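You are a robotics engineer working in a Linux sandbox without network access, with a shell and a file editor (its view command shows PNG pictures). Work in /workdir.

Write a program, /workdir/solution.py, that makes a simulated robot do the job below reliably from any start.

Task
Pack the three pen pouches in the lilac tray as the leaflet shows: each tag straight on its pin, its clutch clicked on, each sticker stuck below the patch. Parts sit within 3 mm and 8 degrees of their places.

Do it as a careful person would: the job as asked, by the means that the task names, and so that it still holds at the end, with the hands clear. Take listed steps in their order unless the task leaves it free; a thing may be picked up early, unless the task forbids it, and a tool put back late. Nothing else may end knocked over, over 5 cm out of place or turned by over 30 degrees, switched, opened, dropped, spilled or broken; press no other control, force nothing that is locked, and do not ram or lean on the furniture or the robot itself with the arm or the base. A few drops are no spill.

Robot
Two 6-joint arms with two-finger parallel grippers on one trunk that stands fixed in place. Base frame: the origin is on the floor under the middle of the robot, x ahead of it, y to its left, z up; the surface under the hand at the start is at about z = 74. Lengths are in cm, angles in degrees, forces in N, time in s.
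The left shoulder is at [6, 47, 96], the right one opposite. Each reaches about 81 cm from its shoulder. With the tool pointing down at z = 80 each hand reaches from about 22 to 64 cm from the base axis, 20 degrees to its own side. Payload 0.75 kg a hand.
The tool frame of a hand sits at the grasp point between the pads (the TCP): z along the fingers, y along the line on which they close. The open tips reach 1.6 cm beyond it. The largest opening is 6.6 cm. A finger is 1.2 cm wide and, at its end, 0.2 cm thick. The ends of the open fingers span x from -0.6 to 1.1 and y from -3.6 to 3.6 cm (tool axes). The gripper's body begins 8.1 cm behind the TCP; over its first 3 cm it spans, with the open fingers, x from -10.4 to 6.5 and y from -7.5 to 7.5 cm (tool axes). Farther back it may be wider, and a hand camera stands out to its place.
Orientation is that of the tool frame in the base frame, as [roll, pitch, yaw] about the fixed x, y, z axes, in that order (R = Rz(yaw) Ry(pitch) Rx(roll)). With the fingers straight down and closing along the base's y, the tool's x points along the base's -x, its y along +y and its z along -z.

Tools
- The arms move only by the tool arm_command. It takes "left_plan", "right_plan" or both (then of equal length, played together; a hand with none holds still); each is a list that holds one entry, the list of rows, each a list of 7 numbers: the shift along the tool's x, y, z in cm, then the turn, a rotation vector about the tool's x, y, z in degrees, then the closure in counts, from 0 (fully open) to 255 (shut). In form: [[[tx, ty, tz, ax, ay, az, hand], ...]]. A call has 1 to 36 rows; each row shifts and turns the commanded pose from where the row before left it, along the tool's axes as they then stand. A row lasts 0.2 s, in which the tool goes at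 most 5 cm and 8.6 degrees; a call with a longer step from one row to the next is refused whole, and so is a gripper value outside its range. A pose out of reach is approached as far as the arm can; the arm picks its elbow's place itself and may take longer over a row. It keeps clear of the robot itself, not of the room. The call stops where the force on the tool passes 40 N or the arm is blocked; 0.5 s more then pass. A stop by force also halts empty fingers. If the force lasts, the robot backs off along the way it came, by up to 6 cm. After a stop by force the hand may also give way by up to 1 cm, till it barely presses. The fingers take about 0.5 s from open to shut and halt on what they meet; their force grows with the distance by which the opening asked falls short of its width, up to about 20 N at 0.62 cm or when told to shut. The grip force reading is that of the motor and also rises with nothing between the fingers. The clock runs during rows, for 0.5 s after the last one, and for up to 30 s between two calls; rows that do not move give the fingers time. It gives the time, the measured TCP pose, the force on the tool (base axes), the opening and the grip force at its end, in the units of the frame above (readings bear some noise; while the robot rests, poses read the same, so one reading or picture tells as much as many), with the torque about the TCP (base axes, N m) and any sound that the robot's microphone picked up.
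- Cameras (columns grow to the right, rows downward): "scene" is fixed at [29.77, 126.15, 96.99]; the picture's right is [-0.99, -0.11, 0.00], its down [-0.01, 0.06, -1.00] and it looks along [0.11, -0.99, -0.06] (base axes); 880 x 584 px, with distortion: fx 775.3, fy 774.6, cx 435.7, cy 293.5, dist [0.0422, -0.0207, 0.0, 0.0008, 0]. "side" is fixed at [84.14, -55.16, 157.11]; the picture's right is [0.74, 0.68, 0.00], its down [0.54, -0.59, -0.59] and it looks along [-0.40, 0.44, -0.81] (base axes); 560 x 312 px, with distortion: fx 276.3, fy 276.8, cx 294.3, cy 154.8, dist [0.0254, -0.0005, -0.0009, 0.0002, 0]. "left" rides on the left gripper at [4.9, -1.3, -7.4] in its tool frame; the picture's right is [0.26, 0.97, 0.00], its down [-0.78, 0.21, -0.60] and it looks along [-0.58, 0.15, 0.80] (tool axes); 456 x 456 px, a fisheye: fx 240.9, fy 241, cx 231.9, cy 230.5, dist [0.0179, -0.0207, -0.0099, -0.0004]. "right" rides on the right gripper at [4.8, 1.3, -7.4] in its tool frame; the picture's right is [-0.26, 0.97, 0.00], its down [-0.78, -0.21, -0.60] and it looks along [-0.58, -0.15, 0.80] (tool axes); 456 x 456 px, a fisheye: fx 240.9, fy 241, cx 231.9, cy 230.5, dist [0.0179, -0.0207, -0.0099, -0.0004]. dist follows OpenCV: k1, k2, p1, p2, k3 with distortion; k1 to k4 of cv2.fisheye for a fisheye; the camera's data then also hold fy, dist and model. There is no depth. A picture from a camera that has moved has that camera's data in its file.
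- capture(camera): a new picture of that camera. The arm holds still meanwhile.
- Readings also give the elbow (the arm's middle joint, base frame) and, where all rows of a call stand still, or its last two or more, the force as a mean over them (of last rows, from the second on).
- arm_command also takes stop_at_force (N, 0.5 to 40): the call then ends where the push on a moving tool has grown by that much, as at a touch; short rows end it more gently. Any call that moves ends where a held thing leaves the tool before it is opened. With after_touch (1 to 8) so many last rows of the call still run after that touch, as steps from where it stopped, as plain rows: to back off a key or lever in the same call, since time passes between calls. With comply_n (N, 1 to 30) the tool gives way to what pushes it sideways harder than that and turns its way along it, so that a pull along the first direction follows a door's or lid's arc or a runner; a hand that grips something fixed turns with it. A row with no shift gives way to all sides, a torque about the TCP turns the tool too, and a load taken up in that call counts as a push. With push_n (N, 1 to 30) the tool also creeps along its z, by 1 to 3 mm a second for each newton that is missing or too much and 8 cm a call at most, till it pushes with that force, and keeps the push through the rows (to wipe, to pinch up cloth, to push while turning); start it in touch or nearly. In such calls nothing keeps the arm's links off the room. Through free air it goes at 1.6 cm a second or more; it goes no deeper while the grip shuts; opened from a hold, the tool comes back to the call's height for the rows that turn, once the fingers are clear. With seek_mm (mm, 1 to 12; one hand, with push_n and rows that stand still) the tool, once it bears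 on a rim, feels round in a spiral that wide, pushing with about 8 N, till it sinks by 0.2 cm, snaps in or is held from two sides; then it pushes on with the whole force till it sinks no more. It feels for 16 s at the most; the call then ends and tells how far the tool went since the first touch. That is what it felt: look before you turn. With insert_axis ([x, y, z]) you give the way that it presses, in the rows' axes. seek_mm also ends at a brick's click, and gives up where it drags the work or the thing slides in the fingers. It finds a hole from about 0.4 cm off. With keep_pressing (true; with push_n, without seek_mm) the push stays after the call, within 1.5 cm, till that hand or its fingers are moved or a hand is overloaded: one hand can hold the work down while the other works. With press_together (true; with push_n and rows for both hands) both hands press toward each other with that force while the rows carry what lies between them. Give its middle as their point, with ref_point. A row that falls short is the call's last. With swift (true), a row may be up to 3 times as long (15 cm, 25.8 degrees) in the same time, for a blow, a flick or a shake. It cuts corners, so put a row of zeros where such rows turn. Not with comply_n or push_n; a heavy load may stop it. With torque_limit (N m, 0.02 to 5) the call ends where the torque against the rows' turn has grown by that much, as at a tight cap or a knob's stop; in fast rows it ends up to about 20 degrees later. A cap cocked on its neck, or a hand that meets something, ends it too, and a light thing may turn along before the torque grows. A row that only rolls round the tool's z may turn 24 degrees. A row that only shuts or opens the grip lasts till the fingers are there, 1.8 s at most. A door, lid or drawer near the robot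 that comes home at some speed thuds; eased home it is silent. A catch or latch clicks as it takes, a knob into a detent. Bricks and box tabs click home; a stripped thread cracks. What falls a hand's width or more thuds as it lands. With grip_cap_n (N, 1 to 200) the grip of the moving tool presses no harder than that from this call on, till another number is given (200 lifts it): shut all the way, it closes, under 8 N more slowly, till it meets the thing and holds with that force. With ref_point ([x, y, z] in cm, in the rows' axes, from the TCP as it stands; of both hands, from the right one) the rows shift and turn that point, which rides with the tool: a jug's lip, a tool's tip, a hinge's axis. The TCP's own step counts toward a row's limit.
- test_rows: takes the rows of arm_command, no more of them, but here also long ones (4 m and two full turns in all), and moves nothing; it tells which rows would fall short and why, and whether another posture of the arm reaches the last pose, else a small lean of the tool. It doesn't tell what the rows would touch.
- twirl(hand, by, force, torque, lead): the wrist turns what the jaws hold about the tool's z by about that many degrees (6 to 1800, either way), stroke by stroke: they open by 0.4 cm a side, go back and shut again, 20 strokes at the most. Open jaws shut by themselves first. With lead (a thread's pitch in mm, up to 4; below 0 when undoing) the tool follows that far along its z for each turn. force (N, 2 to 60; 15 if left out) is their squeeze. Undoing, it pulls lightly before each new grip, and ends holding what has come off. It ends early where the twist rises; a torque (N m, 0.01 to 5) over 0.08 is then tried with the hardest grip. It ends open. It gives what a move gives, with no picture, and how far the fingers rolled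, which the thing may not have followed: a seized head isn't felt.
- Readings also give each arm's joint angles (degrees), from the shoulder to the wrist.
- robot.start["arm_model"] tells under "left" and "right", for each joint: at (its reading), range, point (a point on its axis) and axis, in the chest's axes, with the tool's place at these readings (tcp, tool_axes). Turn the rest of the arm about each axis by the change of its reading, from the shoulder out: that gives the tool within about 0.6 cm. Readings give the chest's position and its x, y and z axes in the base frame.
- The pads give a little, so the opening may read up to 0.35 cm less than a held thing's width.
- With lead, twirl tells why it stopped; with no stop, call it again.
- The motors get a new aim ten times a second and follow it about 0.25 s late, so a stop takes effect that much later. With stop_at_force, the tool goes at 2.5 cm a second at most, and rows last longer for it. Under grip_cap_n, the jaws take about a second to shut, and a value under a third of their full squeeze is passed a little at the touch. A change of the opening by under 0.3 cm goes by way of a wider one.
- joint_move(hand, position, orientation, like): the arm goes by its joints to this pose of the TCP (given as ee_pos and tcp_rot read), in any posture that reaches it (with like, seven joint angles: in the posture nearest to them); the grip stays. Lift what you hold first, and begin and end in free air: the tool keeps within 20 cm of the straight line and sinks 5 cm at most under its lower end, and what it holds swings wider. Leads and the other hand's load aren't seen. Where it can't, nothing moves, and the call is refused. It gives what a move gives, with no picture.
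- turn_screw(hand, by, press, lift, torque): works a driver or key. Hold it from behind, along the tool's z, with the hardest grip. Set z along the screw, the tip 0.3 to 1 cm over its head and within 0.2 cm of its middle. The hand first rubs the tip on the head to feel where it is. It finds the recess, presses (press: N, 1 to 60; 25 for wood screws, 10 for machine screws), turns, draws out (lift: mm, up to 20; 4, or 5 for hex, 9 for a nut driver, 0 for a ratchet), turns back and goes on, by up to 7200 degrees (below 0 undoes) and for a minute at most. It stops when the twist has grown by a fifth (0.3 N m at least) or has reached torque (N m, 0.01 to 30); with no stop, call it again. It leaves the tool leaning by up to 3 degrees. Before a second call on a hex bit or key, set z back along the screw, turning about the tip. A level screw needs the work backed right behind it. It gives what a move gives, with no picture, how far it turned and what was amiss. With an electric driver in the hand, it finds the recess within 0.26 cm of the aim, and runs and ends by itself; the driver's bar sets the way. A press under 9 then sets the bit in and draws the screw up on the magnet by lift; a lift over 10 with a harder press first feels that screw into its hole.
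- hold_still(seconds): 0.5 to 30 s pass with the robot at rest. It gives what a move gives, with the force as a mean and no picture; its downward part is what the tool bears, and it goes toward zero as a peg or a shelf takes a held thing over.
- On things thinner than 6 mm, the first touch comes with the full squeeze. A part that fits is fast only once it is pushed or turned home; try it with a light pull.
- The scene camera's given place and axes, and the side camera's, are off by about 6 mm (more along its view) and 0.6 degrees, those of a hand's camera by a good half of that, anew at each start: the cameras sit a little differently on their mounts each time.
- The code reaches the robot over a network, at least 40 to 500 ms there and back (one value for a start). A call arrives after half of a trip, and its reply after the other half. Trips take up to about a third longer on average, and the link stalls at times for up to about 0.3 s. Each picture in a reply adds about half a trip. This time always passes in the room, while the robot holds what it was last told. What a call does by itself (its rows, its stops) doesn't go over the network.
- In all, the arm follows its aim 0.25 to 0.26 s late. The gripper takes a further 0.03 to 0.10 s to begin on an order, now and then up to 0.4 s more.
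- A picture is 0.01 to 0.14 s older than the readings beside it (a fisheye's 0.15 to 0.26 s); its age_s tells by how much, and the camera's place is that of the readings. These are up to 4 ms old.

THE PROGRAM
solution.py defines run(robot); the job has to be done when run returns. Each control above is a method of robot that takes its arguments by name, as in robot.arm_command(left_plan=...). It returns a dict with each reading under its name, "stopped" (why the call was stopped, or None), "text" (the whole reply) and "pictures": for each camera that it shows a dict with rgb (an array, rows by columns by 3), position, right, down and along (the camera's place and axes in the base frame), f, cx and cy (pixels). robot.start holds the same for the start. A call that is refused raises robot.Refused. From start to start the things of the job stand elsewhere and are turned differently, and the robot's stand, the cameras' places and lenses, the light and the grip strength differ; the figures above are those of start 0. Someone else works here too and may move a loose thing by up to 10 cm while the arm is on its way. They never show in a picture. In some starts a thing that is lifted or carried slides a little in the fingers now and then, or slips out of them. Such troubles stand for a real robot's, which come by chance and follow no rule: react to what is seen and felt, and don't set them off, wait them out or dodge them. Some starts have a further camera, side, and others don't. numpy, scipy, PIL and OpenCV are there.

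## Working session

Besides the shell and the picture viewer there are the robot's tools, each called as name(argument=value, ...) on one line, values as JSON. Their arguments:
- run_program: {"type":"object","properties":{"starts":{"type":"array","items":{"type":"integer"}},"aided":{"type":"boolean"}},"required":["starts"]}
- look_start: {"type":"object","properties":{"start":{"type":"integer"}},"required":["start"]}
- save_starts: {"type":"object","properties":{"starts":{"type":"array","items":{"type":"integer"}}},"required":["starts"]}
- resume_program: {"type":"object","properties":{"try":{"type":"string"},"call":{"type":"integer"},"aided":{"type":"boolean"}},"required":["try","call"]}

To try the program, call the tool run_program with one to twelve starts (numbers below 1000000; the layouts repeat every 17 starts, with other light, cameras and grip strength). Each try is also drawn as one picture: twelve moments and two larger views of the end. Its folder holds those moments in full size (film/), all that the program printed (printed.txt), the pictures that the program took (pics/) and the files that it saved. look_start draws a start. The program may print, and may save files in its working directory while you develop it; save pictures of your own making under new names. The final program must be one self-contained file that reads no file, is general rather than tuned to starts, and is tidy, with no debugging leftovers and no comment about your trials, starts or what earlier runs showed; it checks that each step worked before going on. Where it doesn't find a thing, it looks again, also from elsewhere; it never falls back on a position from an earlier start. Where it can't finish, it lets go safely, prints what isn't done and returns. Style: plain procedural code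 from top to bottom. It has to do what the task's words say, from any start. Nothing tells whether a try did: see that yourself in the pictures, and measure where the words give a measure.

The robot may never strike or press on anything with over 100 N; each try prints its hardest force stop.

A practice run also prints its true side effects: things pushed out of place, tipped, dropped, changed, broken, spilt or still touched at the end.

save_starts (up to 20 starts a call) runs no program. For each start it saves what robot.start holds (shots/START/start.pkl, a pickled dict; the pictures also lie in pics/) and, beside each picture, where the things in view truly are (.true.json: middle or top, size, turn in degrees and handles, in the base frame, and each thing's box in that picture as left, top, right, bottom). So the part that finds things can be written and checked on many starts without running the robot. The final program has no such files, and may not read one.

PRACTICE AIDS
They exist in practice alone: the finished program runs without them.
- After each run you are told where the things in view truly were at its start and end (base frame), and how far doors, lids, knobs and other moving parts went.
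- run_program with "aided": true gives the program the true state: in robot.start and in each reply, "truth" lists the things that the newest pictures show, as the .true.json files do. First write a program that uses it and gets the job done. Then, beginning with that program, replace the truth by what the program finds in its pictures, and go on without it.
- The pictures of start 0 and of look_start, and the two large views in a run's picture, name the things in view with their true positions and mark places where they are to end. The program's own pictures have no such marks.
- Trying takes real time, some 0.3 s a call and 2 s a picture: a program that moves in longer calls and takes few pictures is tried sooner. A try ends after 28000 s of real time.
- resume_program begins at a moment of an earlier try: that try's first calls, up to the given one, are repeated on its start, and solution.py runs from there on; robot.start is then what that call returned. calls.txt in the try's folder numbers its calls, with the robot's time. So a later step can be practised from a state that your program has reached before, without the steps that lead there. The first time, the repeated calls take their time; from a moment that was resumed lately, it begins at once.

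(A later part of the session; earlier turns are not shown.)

```bash
cd /workdir; cat src/45_edges.py src/48_fingers.py src/49_room.py src/50_tray.py
```

```text
# ---------------------------------------------------------------- fitting outlines

def outline(corners, spacing, sign=1):
    """Rows of point and direction along a closed line; the side to the left is the brighter for sign 1."""
    corners = np.asarray(corners, float)
    loop = np.vstack([corners, corners[:1]])
    length = np.r_[0, np.cumsum(np.linalg.norm(np.diff(loop, axis=0), axis=1))]
    count = max(8, round(length[-1] / spacing))
    marks = (np.arange(count) + 0.5) * length[-1] / count
    behind, points, ahead = (np.stack([np.interp(marks + lead, length, column) for column in loop.T], axis=1)
                             for lead in (-0.02, 0, 0.02))
    return np.hstack([points, sign * (ahead - behind) / np.linalg.norm(ahead - behind, axis=1, keepdims=True)])


def circle(x, y, z, radius):
    angles = np.linspace(0, 2 * np.pi, 72, endpoint=False)
    return np.stack([x + radius * np.cos(angles), y + radius * np.sin(angles), z + 0 * angles], axis=1)


def oblong(x, y, z, half_x, half_y, radius):
    """A rectangle with round corners, counter-clockwise."""
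    points = circle(0, 0, 0, radius)
    signs = np.repeat([(1, 1, 0), (-1, 1, 0), (-1, -1, 0), (1, -1, 0)], 18, axis=0)
    return points + signs * (half_x - radius, half_y - radius, 0) + (x, y, z)


def find_edges(view, image, pose, edges, reach, least):
    """For each model edge: the nearest fitting step in the image, its normal, and whether there is one."""
    points = apply(pose, edges[:, :3])
    pixels = project(view, points)
    along = project(view, points + 0.01 * edges[:, 3:] @ pose[:3, :3].T) - pixels
    normals = np.stack([along[:, 1], -along[:, 0]], axis=1) / (np.linalg.norm(along, axis=1, keepdims=True) + 1e-12)
    steps = np.arange(-reach - 1.5, reach + 1.51, 0.5)
    profile = sample(image, pixels[:, None] + steps[:, None] * normals[:, None])
    rise, steps = profile[:, 4:] - profile[:, :-4], steps[2:-2]
    peaks = (rise[:, 1:-1] >= rise[:, :-2]) & (rise[:, 1:-1] > rise[:, 2:])
    best = np.argmax(rise[:, 1:-1] * peaks * np.exp(-0.7 * (steps[1:-1] / reach) ** 2), axis=1)
    rows = np.arange(len(edges))
    before, top, after = (rise[rows, best + k] for k in range(3))
    offsets = steps[best + 1] + np.clip(0.25 * (after - before) / np.maximum(2 * top - before - after, 1e-6), -0.25, 0.25)
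    targets = pixels + offsets[:, None] * normals
    visible = sample(view.clear, pixels) > 0.9
    return targets, normals, visible & peaks[rows, best] & (top > least), visible


def fit_outline(view, image, pose, edges, spread, reaches=(6, 3, 2), least=10):
    """Lay a model's edges on those of an image.

    spread says how far the pose may be off along and about its own axes.  The answer holds the pose,
    its covariance, the share of edges in view, the share of those found in place and their mean miss.
    """
    spread, six = np.asarray(spread, float) + 1e-6, np.zeros(6)
    for reach in reaches:
        targets, normals, found, visible = find_edges(view, image, pose @ twist(six), edges, reach, least)
        for softness in (reach / 2, reach / 3, reach / 5):
            misses = [np.sum((project(view, apply(pose @ twist(six + step), edges[:, :3])) - targets) * normals, axis=1)
                      for step in np.vstack([np.zeros(6), np.eye(6) * 1e-4])]
            slope = (np.array(misses[1:]) - misses[0]).T / 1e-4
            weights = found / (1 + (misses[0] / softness) ** 2) ** 2 / 0.5 ** 2
            covariance = np.linalg.inv((slope.T * weights) @ slope + np.diag(spread ** -2))
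            six -= covariance @ ((slope.T * weights) @ misses[0] + six / spread ** 2)
    good = found & (np.abs(misses[0]) < 0.9)
    return SimpleNamespace(pose=pose @ twist(six), covariance=covariance, seen=visible.mean(),
                           share=good.sum() / max(visible.sum(), 1), good=good, visible=visible,
                           miss=np.where(found, np.minimum(np.abs(misses[0]), 2), 2)[visible].sum() / max(visible.sum(), 1))


def seek_outline(view, image, pose, edges, reach, yaws=(0,), cell=0.06, step=20):
    """Slide a flat model over the x-y plane of a pose: the best poses first, each with its share of edges."""
    rim = int(np.abs(edges[:, :2]).max() * 1.42 / cell) + 1
    half = np.round(np.broadcast_to(reach, 2) / cell).astype(int)
    pixels = project(view, apply(pose, lattice(*(half + rim) * cell, cell)))
    slopes = np.array(np.gradient(blurred(sample(image, pixels), 1.2))) * 3 * (sample(view.clear, pixels) > 0.9)
    slopes /= np.hypot(step, np.hypot(*slopes))
    scores = []
    for yaw in yaws:
        kernels = np.zeros((2, 2 * rim + 1, 2 * rim + 1), np.float32)
        i, j, _ = np.round(edges[:, :3] @ about_z(yaw).T / cell).astype(int).T + rim
        for kernel, normal in zip(kernels, (edges[:, 3:] @ about_z(yaw + np.pi / 2).T).T):
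            np.add.at(kernel, (i, j), normal / len(edges))
        scores.append(sum(cv2.matchTemplate(np.float32(slope), kernel, cv2.TM_CCORR) for slope, kernel in zip(slopes, kernels)))
    best = np.max(scores, axis=0)
    peaks = np.argwhere((best == cv2.dilate(best, np.ones((rim, rim)))) & (best > 0.1))
    found = [(best[i, j], pose @ level([*(np.array([i, j]) - half) * cell, 0], yaws[np.argmax([s[i, j] for s in scores])]))
             for i, j in peaks]
    return sorted(found, key=lambda each: -each[0])


def silhouette(view, pose, hull, spacing, sign=1):
    """The outline of a convex body as this view sees it; the body is the brighter side for sign 1."""
    local = apply(inverse(view.pose) @ pose, hull)
    order = cv2.convexHull(np.float32(local[:, :2] / np.maximum(local[:, 2:], 0.5)), clockwise=True, returnPoints=False)
    return outline(hull[order[:, 0]], spacing, sign)


# ---------------------------------------------------------------- fingers

FULL_OPENING = 6.6
# Cross-sections of a finger from its tip back: z, far and near x, inner and outer y.
FINGER_SECTIONS = np.array([(0, -0.49, 0.49, -0.02, 0.17), (-3.5, -1.75, 1.19, 0.33, 1.71),
                            (-5.2, -2.3, 2.0, 0.5, 3.6), (-6.5, -2.7, 2.7, 0.6, 4.0), (-9.7, -2.7, 2.7, 0.8, 4.0)])


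def finger_corners(opening):
    """The corners of both fingers' cross-sections in the fingertips' frame: finger, section, corner."""
    return np.array([[[(x, side * (opening / 2 + y), z) for x in (far, near) for y in (inner, outer)]
                      for z, far, near, inner, outer in FINGER_SECTIONS] for side in (1, -1)])


def finger_edges(opening):
    rows = []
    for side, (tip, middle, *_) in zip((1, -1), finger_corners(opening)):
        for a, b, first, last in ((middle[0], tip[0], 0, 0.9), (tip[0], tip[2], 0.2, 0.8), (tip[3], middle[3], 0.07, 0.7)):
            rows += [np.r_[a + part * (b - a), side * (b - a)] for part in np.linspace(first, last, 12)]
    return np.array(rows)


def mask_out(view, points, margin=2):
    """Mark what lies behind the convex hull of some world points as hidden."""
    local = (points - view.pose[:3, 3]) @ view.pose[:3, :3]
    local[:, 2] = np.maximum(local[:, 2], 0.3 * np.hypot(local[:, 0], local[:, 1]))
    hull = cv2.convexHull((local[:, :2] / local[:, 2:]).astype(np.float32))[:, 0]
    hull = np.vstack([np.linspace(a, b, 12) for a, b in zip(hull, np.roll(hull, -1, axis=0))])
    angle = np.arctan(np.linalg.norm(hull, axis=1, keepdims=True)) + 1e-9
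    pixels = np.int32(np.round(view.centre + view.focal * hull / np.tan(angle) * angle * stretch(view, angle)))
    cv2.fillPoly(view.clear, [pixels], 0)
    cv2.polylines(view.clear, [pixels], True, 0, 2 * margin + 1)


def mask_fingers(view):
    tip = view.pose @ view.tips
    for sections in finger_corners(view.opening):
        for pair in zip(sections[:-1], sections[1:]):
            mask_out(view, apply(tip, np.vstack(pair)))


def locate_fingers(arm, views):
    """Measure where the open fingertips lie before the hand's camera."""
    guess = inverse(arm.mount @ twist(arm.errors[MOUNT])) @ frame(FINGERTIP)
    shifts = []
    for view in views:
        bare = altered(view, pose=np.eye(4), clear=view.lens)
        fit = fit_outline(bare, view.grey, guess, finger_edges(FULL_OPENING), [0.5] * 3 + [0.003] * 3, (12, 8, 4, 2))
        if fit.share > 0.75:
            shifts.append(six_of(inverse(guess) @ fit.pose))
    arm.tips = guess @ twist(np.median(shifts, axis=0) if shifts else np.zeros(6))
    arm.fingers_seen = bool(shifts)


# ---------------------------------------------------------------- keeping clear

TABLE, BOARD, RAIL, POCKET_FLOOR = -2.5, -1.6, -0.4, -1.2      # heights over the tray's top
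WORK_AREA = np.array([(-19, -50), (22, 50)])                   # the part of the table on which things may lie
LEAFLET_FOOT, LEAFLET_LEAN, SIDE_WALL = 17.0, 30 * DEG, -53.0
SAFE_HEIGHT = 6.5                                              # nothing on the table reaches up to here
RECOIL = np.array([0, -9, 6, 0, 0, 0]) * DEG
TRAY_HALF = (9.8, 12.3)
# The tray's pocket floors, ribs, sides and ends: middle of the top and half sizes.
TRAY_PARTS = ([((0, 0, POCKET_FLOOR), TRAY_HALF)] + [((0, y, 0), (9.8, 1.25)) for y in (4, -4)]
              + [((0, y, 0), (9.8, 0.8)) for y in (11.5, -11.5)] + [((x, 0, 0), (0.7, 12.3)) for x in (9.1, -9.1)])
# Points on the gripper's body, its motor, its camera and the wrist, in the fingertips' frame.
BODY_POINTS = np.vstack([[(x, y, z) for x in np.linspace(-10.75, 6.15, 9) for y in np.linspace(-7.5, 7.5, 8) for z in (-9.7, -12.7)],
                         [(x, y, z) for x, z in ((-12.5, -13.5), (6.2, -8.2), (3, -7.5), (5, -22), (-5, -22))
                          for y in (-3.2, -1.6, 0, 1.6, 3.2)]])


# The front and the top of the robot's own plate from a shoulder, and balls (middle and radius) that must stay off it.
PLATE = np.array([12.0, -12.5])
HAND_BALLS = np.array([(x, side * y, z, radius) for side in (1, -1) for x, y, z, radius in
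                       ((0, 3, -3.5, 1), (0, 3, -6.5, 3.8), (0, 3, -12, 5.2), (1, 6, -8, 1), (6, 0, -9, 1.5))])


def block(pose, half):
    """An obstacle: all that lies under a rectangle in the x-y plane of a pose."""
    return SimpleNamespace(top=pose[2, 3], half=np.array([*half, 0]), into=inverse(pose))


def blocks_of(job, things):
    """The table, the board, the tray, the rails and these things as obstacles."""
    blocks = [block(level((0, 0, TABLE)), (999, 999)), block(level((-0.8, 0, BOARD)), (12, 39))] + job.rails
    blocks += [block(job.tray @ frame(place), half) for place, half in TRAY_PARTS]
    for thing in things:
        pose = level(thing.pose[:3, 3]) if thing.kind is CLUTCH else thing.pose
        blocks += [block(pose @ frame(place), half) for place, half in thing.kind.parts]
    return blocks


def heights(blocks, points):
    """The height of the topmost obstacle at each point."""
    return np.max([np.where((np.abs(apply(each.into, points)) < each.half)[..., :2].all(axis=-1), each.top, TABLE)
                   for each in blocks], axis=0)


def clearance(blocks, points):
    """How far points stay from some obstacles."""
    least = 99
    for each in blocks:
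        local = apply(each.into, points)
        local[:, :2] = np.abs(local[:, :2])
        least = min(least, (local - each.half).max(axis=1).min())
    return least


def finger_points(opening):
    corners = finger_corners(opening)
    return np.vstack([np.linspace(corners[:, k], corners[:, k + 1], count).reshape(-1, 3) for k, count in enumerate((9, 3, 3))])


def from_plate(job, points):
    """How far points lie before and above the front edge of the robot's plate."""
    arm = job.arms["right"]
    return (points - apply(arm.base, arm.shoulder))[..., [0, 2]] - PLATE


def is_behind_plate(job, eyes, place):
    """Whether the robot's plate hides a place from cameras."""
    (back, up), (ahead, down) = from_plate(job, eyes).T, from_plate(job, place)
    return (back < 0.5) & (up * ahead - down * back < 1.5 * (ahead - back))


def leaflet_foot(job, y):
    """How near the leaflet's foot may come: it stands about square to the tray, beyond all that has been seen on the table."""
    seen_x, seen_y = np.transpose(job.before_leaflet)
    return np.maximum(LEAFLET_FOOT, (seen_x + 1.5 - 0.27 * np.abs(y[:, None] - seen_y)).max(axis=1))


def body_clearance(job, blocks, tip):
    """How far the gripper's body stays from obstacles, the leaning leaflet, the wall at the table's end and the robot's plate."""
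    points = apply(tip, BODY_POINTS)
    x, y, z = points.T
    wall = min(SIDE_WALL, apply(job.arms["right"].base, job.arms["right"].shoulder)[1] - 15)
    plate = np.linalg.norm(np.maximum(from_plate(job, apply(tip, HAND_BALLS[:, :3])), 0), axis=1) - HAND_BALLS[:, 3] - 0.5
    return min(clearance(blocks, points), (leaflet_foot(job, y) + (z - TABLE) * np.tan(LEAFLET_LEAN) - x).min() + 1,
               (y - wall).min(), plate.min())


def is_clear(job, arm, tip, margin):
    """Whether the hand, with what it carries, keeps a margin all round at this pose."""
    blocks = blocks_of(job, job.things)
    return (clearance(blocks, apply(tip, np.vstack([finger_points(arm.opening), *arm.load]))) > margin
            and body_clearance(job, blocks, tip) > margin)


def travel(job, arm, tip):
    """Go up, across and down to a pose in free air, with the other arm out of the way; a stopped arm draws up and back."""
    if job.working not in (arm, None):
        park(job, job.working)
    job.working, here = arm, frame(place_of(arm), arm.meant)
    if apart(here, tip) < 9 and np.linalg.norm(turn_between(here, tip)) < 20 * DEG:
        corners = [raised(pose, max(here[2, 3], tip[2, 3] + 0.5) - pose[2, 3]) for pose in (here, tip)]
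        if all(is_clear(job, arm, frame(place, arm.meant), 0.8) for place in np.linspace(*np.array(corners)[:, :3, 3], 5)):
            return go(arm, *corners, tip, step=2)
    points = np.vstack([BODY_POINTS, finger_points(arm.opening), *arm.load])
    lifts = [max(0, SAFE_HEIGHT + 0.5 - apply(pose, points)[:, 2].min()) for pose in (here, tip)]
    ways = []
    for more, draw in ((0, 0), (2, 0), (5, 0), (10, 0), (6, 7), (14, 14)):
        corners = [shifted(pose, about_z(heading(arm, pose[:3, 3])) @ (-draw, 0, lift + more)) for pose, lift in zip((here, tip), lifts)]
        across = [tip_pose(arm, q) for q in np.linspace(*joints_for(arm, np.array(corners)), 14)[1:-1]]
        room = min(min(apply(pose, points)[:, 2].min() - SAFE_HEIGHT, body_clearance(job, [], pose)) for pose in across)
        ways.append((room, [raised(here, lifts[0]), *corners, raised(tip, lifts[1]), tip]))
        if room > 0:
            break
    arrived = go(arm, *max(ways, key=lambda way: way[0])[1])
    if not arrived:
        follow(arm, [arm.q + RECOIL], 1.5)
    return arrived


def park(job, arm):
    for _ in range(4):
        job.working = arm
        if travel(job, arm, pointing(apply(arm.base, arm.shoulder + (22, 0, 2)))):
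            job.working = None
            return
    raise RuntimeError(f"the {arm.hand} arm can't get clear")


def look_at(job, place, distance, swing=0):
    """A picture of a place, from open fingertips that point at it from about that far away."""
    options = []
    for arm, turn, pitch, more in product(job.arms.values(), (0, -30, 30), range(0, 56, 11), (0, 4, 8, 14, 22)):
        tip = backed(pointing(place, heading(arm, place) + (turn + swing) * DEG, pitch * DEG), distance + more)
        hidden = is_behind_plate(job, (tip @ inverse(arm.tips))[:3, 3], place)
        options.append((strain(arm, tip) + (pitch / 25) ** 2 + abs(turn) / 40 + more / 3 + (arm is not job.working) + 20 * hidden, arm, tip))
    options.sort(key=lambda option: option[0])
    _, arm, tip = next((option for option in options if is_clear(job, *option[1:], 3)), options[0])
    travel(job, arm, tip)
    if arm.closure:
        set_fingers(arm, FULL_OPENING)
    return look(arm)


def viewpoint(job, arm, tip, marks, lift):
    """A pose near tip, turned like it and higher by lift or more, from which the hand's camera sees the marks."""
    view = altered(arm.view, pose=inverse(arm.tips), tips=arm.tips, opening=arm.opening, clear=arm.view.lens.copy())
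    mask_fingers(view)
    for points in arm.load:
        mask_out(view, points)
    shifts = np.array(list(product((0, -2, 2, -4, 4, -6), (0, -2, 2, -4, 4), (0, 1.5, 3, 5, 8))))
    poses = np.array([shifted(tip, shift + (0, 0, lift)) for shift in shifts])
    hidden = np.array([np.mean(sample(view.clear, project(view, apply(inverse(pose), marks))) < 0.9) for pose in poses])
    hidden += 1.0 * is_behind_plate(job, (poses @ inverse(arm.tips))[:, :3, 3], marks.mean(axis=0))
    costs = np.linalg.norm(shifts, axis=1) / 4 + 15 * hidden + strain(arm, poses) / 2
    return next((pose for pose in poses[np.argsort(costs)] if is_clear(job, arm, pose, 1.2)), raised(tip, lift + 5))


# ---------------------------------------------------------------- the tray and the arms' calibration

TRAY_HOLES = np.array([(1.8 * k, y, 0) for y in (4, -4) for k in range(-4, 5)])
HOLE_EDGES = np.vstack([outline(circle(*hole, 0.425), 0.33, -1) for hole in TRAY_HOLES])
TRAY_EDGES = np.vstack([HOLE_EDGES, outline(oblong(0, 0, 0, *TRAY_HALF, 1.2), 0.8)])


def search_tray(view, near, reach):
    """The pose at which the two rows of dark holes fit best within reach of a place, or None."""
    cell = 0.12
    rgb, valid, places = plan_view(view, level(near), reach + 10, reach + 10, cell)
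    light = np.log(rgb.mean(axis=2) + 10)
    dark = np.clip(blurred(light, 0.6 / cell) - blurred(light, 0.25 / cell), -0.05, 0.1) * valid
    dark *= blurred(rgb[..., 2] - rgb[..., 1], 0.8 / cell) > -8
    dark = blurred(dark, 0.15 / cell)
    between = np.array([(1.8 * k + 0.9, y, 0) for y in (4, -4) for k in range(-4, 4)])
    beyond = np.array([(x, y, 0) for x in (9, -9) for y in (4, -4)])
    marks = np.vstack([TRAY_HOLES, between, beyond])
    signs = np.repeat([1, -1, -1], [len(TRAY_HOLES), len(between), len(beyond)])
    size, rim, best = len(dark), round(10 / cell), (0, None)
    for yaw in np.arange(-10, 10.1, 2) * DEG:
        for scale in (0.9, 0.95, 1, 1.05, 1.1):
            offsets = np.round(scale * marks @ about_z(yaw).T / cell).astype(int).clip(-rim, rim) + rim
            score = sum(sign * dark[i:size - 2 * rim + i, j:size - 2 * rim + j] for sign, (i, j, _) in zip(signs, offsets))
            i, j = np.unravel_index(np.argmax(score), score.shape)
            if score[i, j] > best[0]:
                eye = view.pose[:3, 3]
                best = score[i, j], level(eye + (places[i + rim, j + rim] - eye) / scale, yaw)
    return best[1]


def fit_tray(view, guess):
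    """The tray's pose near a guess, if both its holes and its rim are found there."""
    spread, fits = [1, 1, 1, 0.08, 0.08, 0.08], []
    for slip in (0, -1.8, 1.8, -3.6, 3.6):
        fit = fit_outline(view, view.grey, guess @ frame((slip, 0, 0)), HOLE_EDGES, spread, (4, 3, 2))
        fits.append(fit_outline(view, view.grey, fit.pose, TRAY_EDGES, spread, (4, 2, 2)))
    fit = max(fits, key=lambda fit: fit.good.sum())
    rim = slice(len(HOLE_EDGES), None)
    return fit if fit.seen > 0.55 and fit.share > 0.7 and fit.good[rim].sum() > 0.7 * fit.visible[rim].sum() > 20 else None


def add_sighting(view, fit):
    doubt = 4 * fit.covariance + np.diag([0.03] * 3 + [0.07 * DEG] * 3) ** 2
    view.arm.sightings.append((view.q, inverse(view.pose) @ fit.pose, np.linalg.inv(np.linalg.cholesky(doubt))))
    refit(view.arm)
    view.pose = camera_pose(view.arm, view.q)


def refit(arm):
    """Choose the arm's errors so that its views agree on where the tray and its own fingertips are."""
    def misses(errors):
        fingers = ((arm.mount @ twist(errors[MOUNT]) @ arm.tips)[:3, 3] - FINGERTIP) / 0.04
        return np.concatenate([errors / ERROR_SPREAD, fingers * arm.fingers_seen]
                              + [weight @ six_of(camera_pose(arm, q, errors) @ seen) for q, seen, weight in arm.sightings])

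    arm.errors = least_squares(misses, arm.errors, loss="soft_l1", f_scale=2, x_scale=ERROR_SPREAD, max_nfev=15).x
    if not arm.fingers_seen:
        arm.tips = inverse(arm.mount @ twist(arm.errors[MOUNT])) @ frame(FINGERTIP)


def find_tray(job):
    """Look over the table till the tray is seen, and put the world's origin on it."""
    arm = job.arms["right"]
    for place in np.array([(0, 0, 0), (-2, -16, 0), (-2, 14, 0), (6, -8, 0), (-10, 0, 0)]):
        travel(job, arm, backed(pointing(place, heading(arm, place) / 2, 25 * DEG), 18))
        view = look(arm)
        guess = search_tray(view, place, 18)
        fit = None if guess is None else fit_tray(view, guess)
        if fit:
            for each in job.arms.values():
                each.base = shifted(each.base, -fit.pose[:3, 3] * (1, 1, 0))
            return True
    return False


def calibrate(job, arm, count=8):
    """Look at the tray from postures that differ as much as they can."""
    choices, views = [], []
    for yaw, pitch, roll in product(range(-75, 76, 25), range(0, 61, 15), (-20, 0, 20)):
        axes = pointing(ORIGIN, yaw * DEG, pitch * DEG) @ frame(rotation=about_x(roll * DEG))
        for distance in range(11, 40, 2):
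            tip = backed(axes, distance)
            if tip[2, 3] > 9 and strain(arm, tip) < 2:
                choices.append((tip, distance))
                break
    nearest = min(distance for _, distance in choices)
    postures = np.array([joints_for(arm, tip) for tip, distance in choices if distance <= nearest + 7])
    joints = postures * (2, 2, 2, 1, 1, 0.5)
    gaps = -np.linalg.norm(joints - joints.mean(axis=0), axis=1)
    for attempt in range(2 * count):
        pick = np.argmax(gaps)
        spans = np.linalg.norm(joints - joints[pick], axis=1)
        gaps = np.minimum(gaps, spans) if attempt else spans
        travel(job, arm, tip_pose(arm, postures[pick]))
        view = look(arm)
        guess = search_tray(view, ORIGIN, 6) if len(arm.sightings) < 4 else np.eye(4)
        fit = None if guess is None else fit_tray(view, guess)
        if fit:
            add_sighting(view, fit)
        views.append(view)
        if len(arm.sightings) >= count:
            break
    locate_fingers(arm, views)
    refit(arm)
    return len(arm.sightings) >= 3
```

```bash
cd /workdir; cat src/60_things.py; cat tools/devsol.py; cat tools/wrap.py; cat tools/st.py
```

```text
# ---------------------------------------------------------------- the things' shapes

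# A pouch's, tag's or sticker's frame lies in the middle of its top, with x toward the pin or the hole.
# A clutch's frame lies in its middle, with z toward its dome.
POCKETS = {"red": -8.0, "blue": 0.0, "black": 8.0}
POUCH_HALF, POUCH_HEIGHT, PIN_HEIGHT = (8.25, 2.6), 3.2, 0.92
PIN_AT, PATCH_AT, STICKER_AT = 6.2, -0.4, -5.1
HOLE_AT, TAG_THICKNESS, STICKER_THICKNESS = 1.28, 0.1, 0.3
FOOT = np.array([0, 0, -0.65])

POUCH_HULL = np.vstack([oblong(0, 0, z, POUCH_HALF[0] - inset, POUCH_HALF[1] - inset, 1.5 - inset)[1::3]
                        for inset, drop in ((0.7, 0), (0.43, 0.05), (0.2, 0.2), (0.05, 0.43), (0, 0.7))
                        for z in (-drop, drop - POUCH_HEIGHT)])
TAG_HULL = np.vstack([oblong(0, 0, z, 2.73, 2.43, 0.9)[1::3] for z in (0, -TAG_THICKNESS)])
STICKER_HULL = np.vstack([circle(0, 0, z, 1.7)[::2] for z in (-0.03, -STICKER_THICKNESS)])
CLUTCH_HULL = np.vstack([circle(*FOOT, 0.75)] + [circle(0, 0, 0.65 - 0.2 * part ** 2, 0.75 * part) for part in (0.3, 0.6, 0.8, 1)])


def free_arcs(discs, spacing, sign, holes=()):
    """The outline of a union of discs, without what lies in the holes."""
    rows = np.vstack([outline(circle(x, y, 0, radius), spacing, sign) for x, y, radius in discs])
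    for x, y, radius in (*discs, *holes):
        rows = rows[np.hypot(rows[:, 0] - x, rows[:, 1] - y) > radius - 0.01]
    return rows


def both_edges(lines, half_width):
    """The two edges of dark lines."""
    across = half_width * lines[:, 3:] @ about_z(np.pi / 2).T
    return np.vstack([np.hstack([lines[:, :3] + sign * across, sign * lines[:, 3:]]) for sign in (1, -1)])


def leaf_lines():
    """The lines round a tag's four leaves."""
    leaf = np.vstack([(1.2, 0.56, 0), circle(2.03, 1.09, 0, 0.52)[np.r_[54:72, 0:18]],
                      circle(1.53, 1.75, 0, 0.52)[np.r_[70:72, 0:35]], (0.86, 1.15, 0)])
    lines = np.vstack([outline(leaf * (sx, sy, 1), 0.2, sx * sy) for sx in (1, -1) for sy in (1, -1)])
    return lines[np.hypot(lines[:, 0], lines[:, 1]) > 1.8]


PATCH_EDGES = outline(oblong(PATCH_AT, 0, 0, 1.75, 1.75, 0.02), 0.2)
DISC_EDGES = free_arcs([(0, 0, 1.58)], 0.14, -1)
MOON, MOON_BITE = (0.22, 0.06, 0.73), (0.42, -0.28, 0.62)
TAG_PRINT = np.vstack([free_arcs([(0, 0, 1.6)], 0.14, -1, [(HOLE_AT, 0, 0.45)]),
                       free_arcs([MOON], 0.12, 1, [(*MOON_BITE[:2], 0.72)]),
                       [row for row in free_arcs([MOON_BITE], 0.12, -1) if np.hypot(*(row[:2] - MOON[:2])) < 0.6]])
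TAG_EDGES = np.vstack([both_edges(leaf_lines(), 0.05), TAG_PRINT])
HUB_EDGES = free_arcs([(0, 0, 0.92)], 0.14, 1)
STICKER_RINGS = np.vstack([HUB_EDGES, free_arcs([(0, 0, 1.56)], 0.14, -1)])


# ---------------------------------------------------------------- seeing the things

def fit_patch(view, guess, reach=1.0, tilt=0.005):
    """A pouch's pose from its white patch alone."""
    seeds = seek_outline(view, view.green, guess, PATCH_EDGES, reach, np.arange(-8, 9, 4) * DEG)
    fits = [fit_outline(view, view.green, seed, PATCH_EDGES, [0.5, 0.5, 0.5, tilt, tilt, 0.1], (5, 3, 2, 2)) for _, seed in seeds[:2]]
    fits = [fit for fit in fits if fit.share > 0.7 and fit.seen * fit.share > 0.5]
    return max(fits, key=lambda fit: fit.good.sum()).pose if fits else None


def top_colours(view, pose):
    """The colours that show of a pouch's top beside its patch, and those of the patch."""
    return [np.vstack([rgb[valid] for rgb, valid, _ in (plan_view(view, pose @ frame((x, 0, 0)), *half, 0.2) for x in places)])
            for places, half in (((4.5, -4.9), (2.5, 1.7)), ((PATCH_AT,), (1.5, 1.5)))]


def headline_contrast(view, pose):
    """How much darker than its surroundings the arched headline looks that a patch bears on the pin's side."""
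    across = np.linspace(-1.2, 1.2, 25)
    arches = [np.stack([PATCH_AT + along - 0.1 * across ** 2, across, 0 * across], axis=1) for along in (0.68, 1.0, 1.32)]
    pixels = project(view, apply(pose, arches))
    below, line, above = np.log(sample(view.green, pixels) + 5)
    valid = sample(view.clear, pixels).min(axis=0) > 0.9
    return ((below + above) / 2 - line)[valid].sum() / max(valid.sum(), 1)


def fit_whole_pouch(view, seed, turns, least):
    """A pouch's pose round a patch; the body's outline and the patch's headline tell which way it lies."""
    spread = [0.5, 0.5, 0.8, 0.15, 0.1, 0.1]
    patch = fit_outline(view, view.green, seed, PATCH_EDGES, spread, (4, 3, 2))
    if patch.share < 0.6 or patch.seen < 0.6:
        return None
    fits = []
    for turn in turns:
        pose = patch.pose @ level((PATCH_AT, 0, 0), turn * DEG) @ frame((-PATCH_AT, 0, 0))
        headline = headline_contrast(view, pose)
        for reaches in ((5, 3), (3, 2)):
            edges = np.vstack([PATCH_EDGES, silhouette(view, pose, POUCH_HULL, 0.3, -1)])
            fit = fit_outline(view, view.green, pose, edges, spread, reaches, 5)
            pose = fit.pose
        fits.append((fit.good.sum() + 100 * headline, fit))
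    fit, body = max(fits, key=lambda each: each[0])[1], slice(len(PATCH_EDGES), None)
    top, white = top_colours(view, fit.pose)
    sound = (fit.good[:len(PATCH_EDGES)].mean() > 0.5 and fit.good[body].sum() > least * fit.visible[body].sum() > 50 * least
             and len(top) > 400 and len(white) > 60 and np.median(top[:, 1]) < 0.6 * np.percentile(white[:, 1], 75))
    return fit.pose if sound and tilt_of(fit.pose) < 40 * DEG else None


def see_pouch(job, view, guess, turns=(0, 180)):
    seeds = seek_outline(view, view.green, guess, PATCH_EDGES, 2.5, np.arange(-20, 21, 5) * DEG, 0.08)
    return fit_whole_pouch(view, seeds[0][1], turns, 0.35) if seeds else None


def colour_of(view, pose):
    """A pouch's colour, from the least glaring parts of its top held against the white of its patch."""
    top, white = top_colours(view, pose)
    red, _, blue = (np.median(top[np.argsort(top[:, 1])[:len(top) // 2]], axis=0) + 15) / np.percentile(white, 75, axis=0)
    return "red" if red > 1.35 * blue else "blue" if blue > 1.35 * red else "black"


def see_tag(job, view, guess):
    fits = []
    for _, seed in seek_outline(view, view.grey, guess, TAG_PRINT, 1.5, np.arange(-42, 43, 6) * DEG)[:1]:
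        for _ in range(2):
            rough = fit_outline(view, view.grey, seed, TAG_PRINT, [0.5, 0.5, 0.6, 0.2, 0.25, 0.15], (6, 4, 2), 5)
            seeds = seek_outline(view, view.grey, rough.pose, TAG_EDGES, 0.2, np.arange(-9, 10, 3) * DEG)
            seed = seeds[0][1] if seeds else rough.pose
            fits.append(fit_outline(view, view.grey, seed, TAG_EDGES, [0.3, 0.3, 0.3, 0.1, 0.1, 0.1], (4, 2, 2), 5))
            seed = fits[-1].pose
    fits = [fit for fit in fits if fit.share > 0.72 and fit.seen > 0.55]
    return min(fits, key=lambda fit: fit.miss).pose if fits else None


def spokes_of(view, pose):
    """The eightfold pattern in the brightness round a sticker's middle: a complex number for its strength and its turn."""
    angles = np.arange(360) * DEG
    rings = np.multiply.outer(np.linspace(0.35, 0.62, 5), np.stack([np.cos(angles), np.sin(angles), 0 * angles], axis=1))
    pixels = project(view, apply(pose, rings))
    light, valid = np.log(sample(view.grey, pixels) + 5).mean(axis=0), sample(view.clear, pixels).min(axis=0) > 0.9
    light = (light - light[valid].sum() / max(valid.sum(), 1)) * valid
    return -light @ np.exp(8j * angles) / (np.linalg.norm(light) * np.sqrt(180) + 1e-9)


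def see_sticker(job, view, guess):
    """A sticker's pose; its eight spokes give the turn nearest to the guess.  Under glare only its rim shows."""
    for _, seed in seek_outline(view, view.grey, guess, STICKER_RINGS, 1.5)[:2]:
        fit = fit_outline(view, view.grey, seed, STICKER_RINGS, [0.5, 0.5, 0.5, 0.1, 0.1, 0], (4, 3, 2, 2), 5)
        if fit.share > 0.75 and fit.seen > 0.6:
            return fit.pose @ level(ORIGIN, np.angle(spokes_of(view, fit.pose)) / 8)
    rim = silhouette(view, guess, STICKER_HULL, 0.14)
    for _, seed in seek_outline(view, view.grey, guess, rim, 1.0)[:1]:
        fit = fit_outline(view, view.grey, seed, rim, [0.5, 0.5, 0.2, 0.02, 0.02, 0], (4, 3, 2))
        glare = plan_view(view, fit.pose, 1, 1, 0.1)[0].mean(axis=2)
        if fit.share > 0.55 and fit.seen > 0.6 and np.median(glare) > 215:
            return fit.pose
    return None


def fit_clutch(view, pose, spread, rounds=((8, 4), (3, 2))):
    bare = altered(view, clear=view.lens)
    for reaches in rounds:
        fit = fit_outline(bare, view.yellow, pose, silhouette(view, pose, CLUTCH_HULL, 0.08), spread, reaches, 1.5)
        pose = fit.pose
    return fit


def clutch_pose(place, tilt, yaw=0.0):
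    """A clutch whose dome is tipped from upright by tilt toward the heading yaw."""
    return frame(place, about_z(yaw) @ about_y(tilt))


def yellow_contours(view):
    """The outlines of yellow areas, by several standards."""
    red, green, blue = np.moveaxis(blurred(view.rgb, 0.8) + 1, 2, 0)
    for limit in (0.38, 0.54, 0.26):
        mask = np.uint8((blue < limit * green) & (green > 0.64 * red) & (green < 1.35 * red) & (green > 35) & (view.lens > 0))
        yield from cv2.findContours(cv2.morphologyEx(mask, cv2.MORPH_CLOSE, np.ones((3, 3))), cv2.RETR_EXTERNAL, cv2.CHAIN_APPROX_NONE)[0]


def yellow_blobs(job, view):
    """The middles of the yellow things of a clutch's size."""
    places, ground = [], blocks_of(job, []) + [block(pouch.pose, POUCH_HALF) for pouch in things_of(job, POUCH)]
    floors = sorted({each.top for each in ground}, reverse=True)
    for contour in yellow_contours(view):
        moments = cv2.moments(cv2.convexHull(contour))
        if moments["m00"] < 15 or cv2.contourArea(contour) < 0.6 * moments["m00"]:
            continue
        middle = np.array([moments["m10"], moments["m01"]]) / moments["m00"]
        options = np.array([on_level(view, middle, floor + 0.7) for floor in floors])
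        place = options[np.argmin(np.abs(heights(ground, options) - floors) > 0.05)]
        width = view.focal[0] * 1.65 / np.linalg.norm(place - view.pose[:3, 3])
        sides = np.array(cv2.minAreaRect(contour)[1]) + 1
        if (0.6 * width < sides.min() and sides.max() < 1.6 * width and sample(view.clear, middle) > 0.9 and rays(view, middle)[2] < -0.35
                and all(np.linalg.norm(place - other) > 1.2 for other in places)):
            places.append(place)
    return places


def hole_contrast(view, pose):
    """How much darker the middle of a clutch's foot looks than the ring round it."""
    middle, ring = (sample(view.grey, project(view, apply(pose, circle(*FOOT, radius)))) for radius in (0.08, 0.47))
    return 1 - middle.mean() / (np.percentile(ring, 25) + 1)


def rim_contrast(view, pose):
    """How much the brightness changes where a clutch's side meets the end that faces the camera."""
    eye = apply(inverse(pose), view.pose[:3, 3])
    rim, inward = (0.45, -1) if eye[2] > 0 else (FOOT[2], 1)
    near = circle(0, 0, 0, 1) @ eye > 0.7 * np.hypot(*eye[:2])
    end, side = (np.log(sample(view.green, project(view, apply(pose, points[near]))) + 3)
                 for points in (circle(0, 0, rim + 0.08 * (eye[2] > 0), 0.55), circle(0, 0, rim + 0.25 * inward, 0.75)))
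    return min(abs(np.median(end - side)), 0.8)


def see_clutch(job, view, guess):
    """A clutch's pose near a guess: upright, upside down or on its side."""
    places = [place for place in yellow_blobs(job, view) if np.linalg.norm(place - guess[:3, 3]) < 3]
    if not places:
        return None
    place, options = min(places, key=lambda place: np.linalg.norm(place - guess[:3, 3])), []
    for tilt, yaw in [(0, 0), (180, 0)] + [(90, yaw) for yaw in range(0, 360, 30)]:
        middle = on_level(view, project(view, place), place[2] + (0.05 if tilt == 90 else -0.05))
        spread = [0.01, 0.3, 0.3, 0.25, 0.01, 0] if tilt == 90 else [0.3, 0.3, 0.01, 0.01, 0.01, 0]
        fit = fit_clutch(view, clutch_pose(middle, tilt * DEG, yaw * DEG), spread)
        sight = view.pose[:3, 3] - middle
        facing, hole = -fit.pose[:3, 2] @ sight / np.linalg.norm(sight), hole_contrast(view, fit.pose)
        evidence = 0 if facing < 0.3 else 0.5 if hole < 0.25 else -0.5
        options.append((fit.miss + evidence - 0.3 * rim_contrast(view, fit.pose) - 0.05 * (fit.pose[:3, 2] @ guess[:3, 2] > 0.8), fit))
    fit = min(options, key=lambda option: option[0])[1]
    return fit.pose if fit.share > 0.45 else None


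def spot_discs(job, view, reach):
    """The tags and stickers that a picture shows on rails, on the board, on the table or on pouches."""
    eye, pouches, fits = view.pose[:3, 3], things_of(job, POUCH), []
    for (height, handicap), kind in product(((RAIL + 0.15, 0), (BOARD - 0.3, 0.06), (2.1, 0)), DISCS):
        seeds = seek_outline(view, view.grey, level((*eye[:2], height)), DISC_EDGES if kind is TAG else HUB_EDGES, reach, cell=0.12)
        for score, seed in seeds[:12]:
            if score < 0.4 or height > 0 and not any(apart(pouch.pose, seed) < 10 for pouch in pouches):
                continue
            if kind is TAG:
                seed = next((pose for _, pose in seek_outline(view, view.grey, seed, TAG_PRINT, 0.3, np.arange(0, 360, 10) * DEG)), seed)
            for tilt, reaches in ((0.06, (3, 2)), (0.4, (5, 3, 2))):
                fit = fit_outline(view, view.grey, seed, TAG_PRINT if kind is TAG else STICKER_RINGS,
                                  [0.5, 0.5, 0.4, tilt, tilt, 0.15 * (kind is TAG)], reaches, 5)
                least = 0.88 if kind is TAG else 0.95 - 0.3 * min(0.7, abs(spokes_of(view, fit.pose)))
                if fit.share > least and fit.seen > 0.7:
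                    fits.append((fit.miss + handicap + tilt / 3, kind, fit.pose))
    found = []
    for _, kind, pose in sorted(fits, key=lambda fit: fit[0]):
        pixel, sight = project(view, pose[:3, 3]), np.linspace(pose[:3, 3], eye, 40)
        if (all(np.hypot(*(on_level(view, pixel, other[2, 3]) - other[:3, 3])[:2]) > 1.5 for _, other in found)
                and (heights(blocks_of(job, pouches), sight) - sight[:, 2]).max() < 1.3):
            found.append((kind, pose))
    return found


def spot_things(job, view):
    """The kind and pose of everything that a picture shows on the table."""
    eye = view.pose[:3, 3]
    reach = min(28, 1.5 * eye[2] + 3)
    found = [(CLUTCH, level(place)) for place in yellow_blobs(job, view)] + spot_discs(job, view, reach)
    for score, seed in seek_outline(view, view.green, level((*eye[:2], 1.4)), PATCH_EDGES, reach, np.arange(0, 90, 10) * DEG, 0.14)[:6]:
        if score > 0.4:
            found.append((POUCH, fit_whole_pouch(view, seed, (0, 90, 180, 270), 0.5)))
    return [(kind, pose) for kind, pose in found if pose is not None and TABLE - 1 < pose[2, 3] < 6
            and (WORK_AREA[0] - 3 < pose[:2, 3]).all() and (pose[:2, 3] < WORK_AREA[1] + 3).all()
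            and np.hypot(*(pose[:2, 3] - eye[:2])) < 1.3 * reach]


import sys; sys.path.insert(0,'/workdir/tools')
import wrap
def run(robot): wrap.main(robot,limit=1100)
"""Development wrapper: logs what core does, and saves the job so that a try can be resumed."""
from dev import *
import io,time,traceback,os
class Abort(Exception): pass
class W: limit=900;forgets=8;robot=None;log=[];states={};replies={};job=None;lines=[];C=None;truth=None
class Robot:
    def __init__(s,r,n): s.r=r;s.n=n;s.start=r.start;s.Refused=r.Refused
    def __getattr__(s,name):
        f=getattr(s.r,name)
        def g(**k):
            if s.n>=W.limit or W.forgets<=0: raise Abort
            s.n+=1;r=f(**k)
            if name=='capture': W.truth=truth(r) if 'truth' in r else None
            else:
                W.replies[s.n]={k:v for k,v in r.items() if k not in('pictures','truth','text')};W.replies[s.n]['who']=[f.name for f in traceback.extract_stack()[-7:-2]]
                h='left' if 'left_plan' in k else 'right';W.replies[s.n]['hand']=h
                if W.job:
                    a=copy.copy(W.job.arms[h]);take_readings(a,r);W.replies[s.n]['tip']=np.round(place_of(a),2)
                if r['stopped'] or r.get('heard'): say('  !!',(r['stopped'] or '')[:75],r.get('heard'),W.replies[s.n]['who'][-3:])
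            return r
        return g
def say(*a):
    W.lines.append(f'{W.robot.n} '+' '.join(str(x) for x in a))
class P(pickle.Pickler):
    def persistent_id(s,o):
        if o is W.robot: return 'robot'
        for k in KINDS:
            if o is k: return k.name
        if isinstance(o,SimpleNamespace) and hasattr(o,'grey'): return ('view',{k:v for k,v in vars(o).items() if k in('focal','centre','dist')})
class U(pickle.Unpickler):
    def persistent_load(s,p):
        if p=='robot': return W.robot
        if p[0]=='view':
            v=SimpleNamespace(**p[1]);v.rgb=np.zeros((456,456,3));v.clear=np.zeros((456,456));return unstrip(v)
        return {k.name:k for k in KINDS}[p]
def dumps(o): b=io.BytesIO();P(b).dump(o);return b.getvalue()
def loads(b): return U(io.BytesIO(b)).load()
def hand(T): return f"y{np.arctan2(-T[0,1],T[1,1])/DEG:.0f}p{np.arctan2(-T[2,0],-T[2,2])/DEG:.0f}"
def pose(T): return None if T is None else f"({T[0,3]:.2f},{T[1,3]:.2f},{T[2,3]:.2f} y{yaw_of(T)/DEG:.0f} t{tilt_of(T)/DEG:.0f})"
def true_of(kind,T):
    if not W.truth or T is None or W.C is None: return ''
    c=[t for t in W.truth if kind.name in t['name'] and 'leaflet' not in t['name']]
    if not c: return ''
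    t=min(c,key=lambda t:np.linalg.norm(t['centre']-W.C-T[:3,3]));x=t['centre']-W.C
    return f"T({x[0]:.1f},{x[1]:.1f},{x[2]:.1f} y{wrapped((t['yaw']+90)*DEG)/DEG:.0f} t{t['tilt']})"
def hook(name,after=None,before=None):
    f=getattr(core,name,None)
    if f is None: return
    def g(*a,**k):
        x=before(*a,**k) if before else None
        r=f(*a,**k)
        if after: after(r,x,*a,**k)
        return r
    setattr(core,name,g)
def on_look(v,x,arm):
    names=[f.name for f in traceback.extract_stack()[:-2] if f.name not in('g','look_at')]
    if W.C is None and W.truth:
        t=[t for t in W.truth if 'tray' in t['name']]
        if t: W.C=np.array([*t[0]['centre'][:2],76.5])
    W.log.append((names[-1],strip(v),dict(call=W.robot.n,truth=W.truth,C=W.C,job=dumps(SimpleNamespace(tray=W.job.tray,rails=W.job.rails,things=W.job.things,arms=None)))))
def keep(job,kind): W.states[W.robot.n]=dumps((job,kind,W.C))
def install():
    hook('new_job',lambda r,x,robot:setattr(W,'job',r))
    hook('look',on_look)
    hook('calibrate',lambda r,x,job,arm:say('cal',arm.hand,len(arm.sightings),np.round(arm.errors[:9]/DEG,1),arm.fingers_seen))
    hook('search',lambda r,x,job,kinds:say('search',' '.join(f"{t.colour or t.kind.name[0]}({t.pose[0,3]:.0f},{t.pose[1,3]:.0f})" for t in job.things if t.kind in kinds)))
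    hook('next_move',lambda m,x,job,kind:say('MOVE',kind.name,*((m.arm.hand,f'{m.cost:.0f}',pose(m.start),hand(m.start@m.grip),'>',m.colour or pose(m.end),hand(m.end@m.grip)) if m else ('none',))),keep)
    hook('find_again',lambda r,x,job,m:say(' seen',f'v{len(W.log)-1}',r,pose(m.thing.pose),true_of(m.thing.kind,m.thing.pose)))
    hook('pick',lambda r,x,job,m:say(' picked',pose(None if r is None else m.grip@r),m.arm.opening))
    hook('see_held',lambda r,x,job,v,kind,held,*a,**k:say(' held',f'v{len(W.log)-1}','UNSEEN' if r is held else pose(inverse(held)@r),pose(v.pose@v.tips@r),true_of(kind,v.pose@v.tips@r)))
    hook('sight_pouch',lambda r,x,job,v,p:say(' patch',r is not None and pose(p.pose)))
    hook('sight_tray',lambda r,x,job,v:say(' tray',r is not None and pose(job.tray)))
    hook('home_in',lambda r,x,arm,goal,point=ORIGIN,*a,**k:say(' home',r,np.round(place_of(arm,point)-goal,2),f'{W.robot.n-x}c drag {arm.drag:.1f}'),lambda *a,**k:W.robot.n)
    hook('lower',lambda r,x,job,m,held,goal,*a:say(' lowered',r,np.round(place_of(m.arm,apply(held,m.thing.kind.lead))-apply(goal,m.thing.kind.lead),2),m.arm.force))
    hook('check',lambda r,x,job,t,c,*a:say(' CHECK',f'v{len(W.log)-1}',t.kind.name,c,t.home==c,pose(inverse(goal_of(job,t.kind,c))@t.pose),true_of(t.kind,t.pose)))
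    hook('straighten',None,lambda job,t:say('MOVE straighten none',t.home))
    hook('review',None,lambda job,k:(keep(job,STICKER),say('MOVE review none')))
    hook('reach_down',lambda r,x,job,m,tip:say(' reached',r,np.round(place_of(m.arm)-tip[:3,3],2),f'F {m.arm.force[2]-m.arm.drag:.1f}'))
    hook('forget',lambda r,x,job,t,p:(say(' FORGET',t.kind.name),setattr(W,'forgets',W.forgets-1)))
def main(robot,resume=None,kinds=None,then=None,limit=900):
    """resume: {start's chest/arm signature is not needed}: (run, call)"""
    W.limit=limit;t0=time.time();W.robot=Robot(robot,resume[1] if resume else 0);install()
    try:
        if resume:
            job,kind,W.C=loads(pickle.load(open(f'/workdir/runs/{resume[0]}/states.pkl','rb'))[resume[1]]);W.job=job
            for a in job.arms.values(): a.heard=""
            if not hasattr(job,"before_leaflet"): job.before_leaflet=[t.pose[:2,3] for t in job.things]
            if then: then(job)
            else:
                for k in kinds or KINDS[KINDS.index(kind):]: core.do_step(job,k)
        else: core.run(W.robot)
    except Abort: say('ABORT');print('aborted')
    except BaseException: say(traceback.format_exc());print(traceback.format_exc()[-900:])
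    finally:
        pickle.dump(W.log,open('log.pkl','wb'));pickle.dump(W.states,open('states.pkl','wb'));pickle.dump(W.replies,open('replies.pkl','wb'))
        open('trace.txt','w').write('\n'.join(W.lines)+'\n')
        print('calls',W.robot.n,'views',len(W.log),'real',round(time.time()-t0),'cpu',round(time.process_time()),'home',sum(1 for t in W.job.things if t.home))
import wrap
from wrap import *
def state(run,call):
    W.robot=SimpleNamespace();S=pickle.load(open(f'/workdir/runs/{run}/states.pkl','rb'));job,kind,C=loads(S[call]);return job
def log(run):
    W.robot=SimpleNamespace();L=pickle.load(open(f'/workdir/runs/{run}/log.pkl','rb'));return L
def vj(L,k,arms=None):
    n,v,p=L[k];j=loads(p['job']);j.arms=arms;return unstrip(copy.copy(v)),j,p
def tru(p,name=''): return [(t['name'],np.round(np.array(t['centre'])-p['C'],2),t['yaw']+90,t['tilt']) for t in p['truth'] or [] if name in t['name']]
```

```bash
cd /workdir; ls runs | tail -12; grep -c "patch False" runs/05[0-3]*/trace.txt runs/04*/trace.txt | grep -v ":0"; grep -c "tray False" runs/05[0-3]*/trace.txt runs/04*/trace.txt | grep -v ":0"; cat tools/t47.py; nproc
```

```text
048_start109
049_start61
050_start61
051_start105
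051_start113
052_start105
053_start204
053_start205
053_start206
053_start207
053_start208
053_start209
runs/050_start61/trace.txt:2
runs/053_start205/trace.txt:53
runs/041_start19/trace.txt:22
runs/053_start205/trace.txt:1
runs/053_start209/trace.txt:23
# tray fits at slipped guesses in close views
from st import *
import sys
for run in sys.argv[1:]:
    L=log(run)
    for k,(n,v,p) in enumerate(L):
        if n not in('deliver','check') or k%2: continue
        v,j,p=vj(L,k)
        for pouch in things_of(j,POUCH): mask_out(v,apply(pouch.pose,POUCH_HULL))
        out=[]
        for slip in (0,1.8,-1.8,3.6,-3.6):
            f=fit_outline(v,v.grey,j.tray@frame((slip,0,0)),TRAY_EDGES,[0.5,0.5,0.1,0.003,0.003,0.03],(5,3,2));out.append(f'{f.good.sum()}/{f.share:.2f}')
        print(run,k,n,sum(1 for t in j.things if t.home),' '.join(out))
2
```

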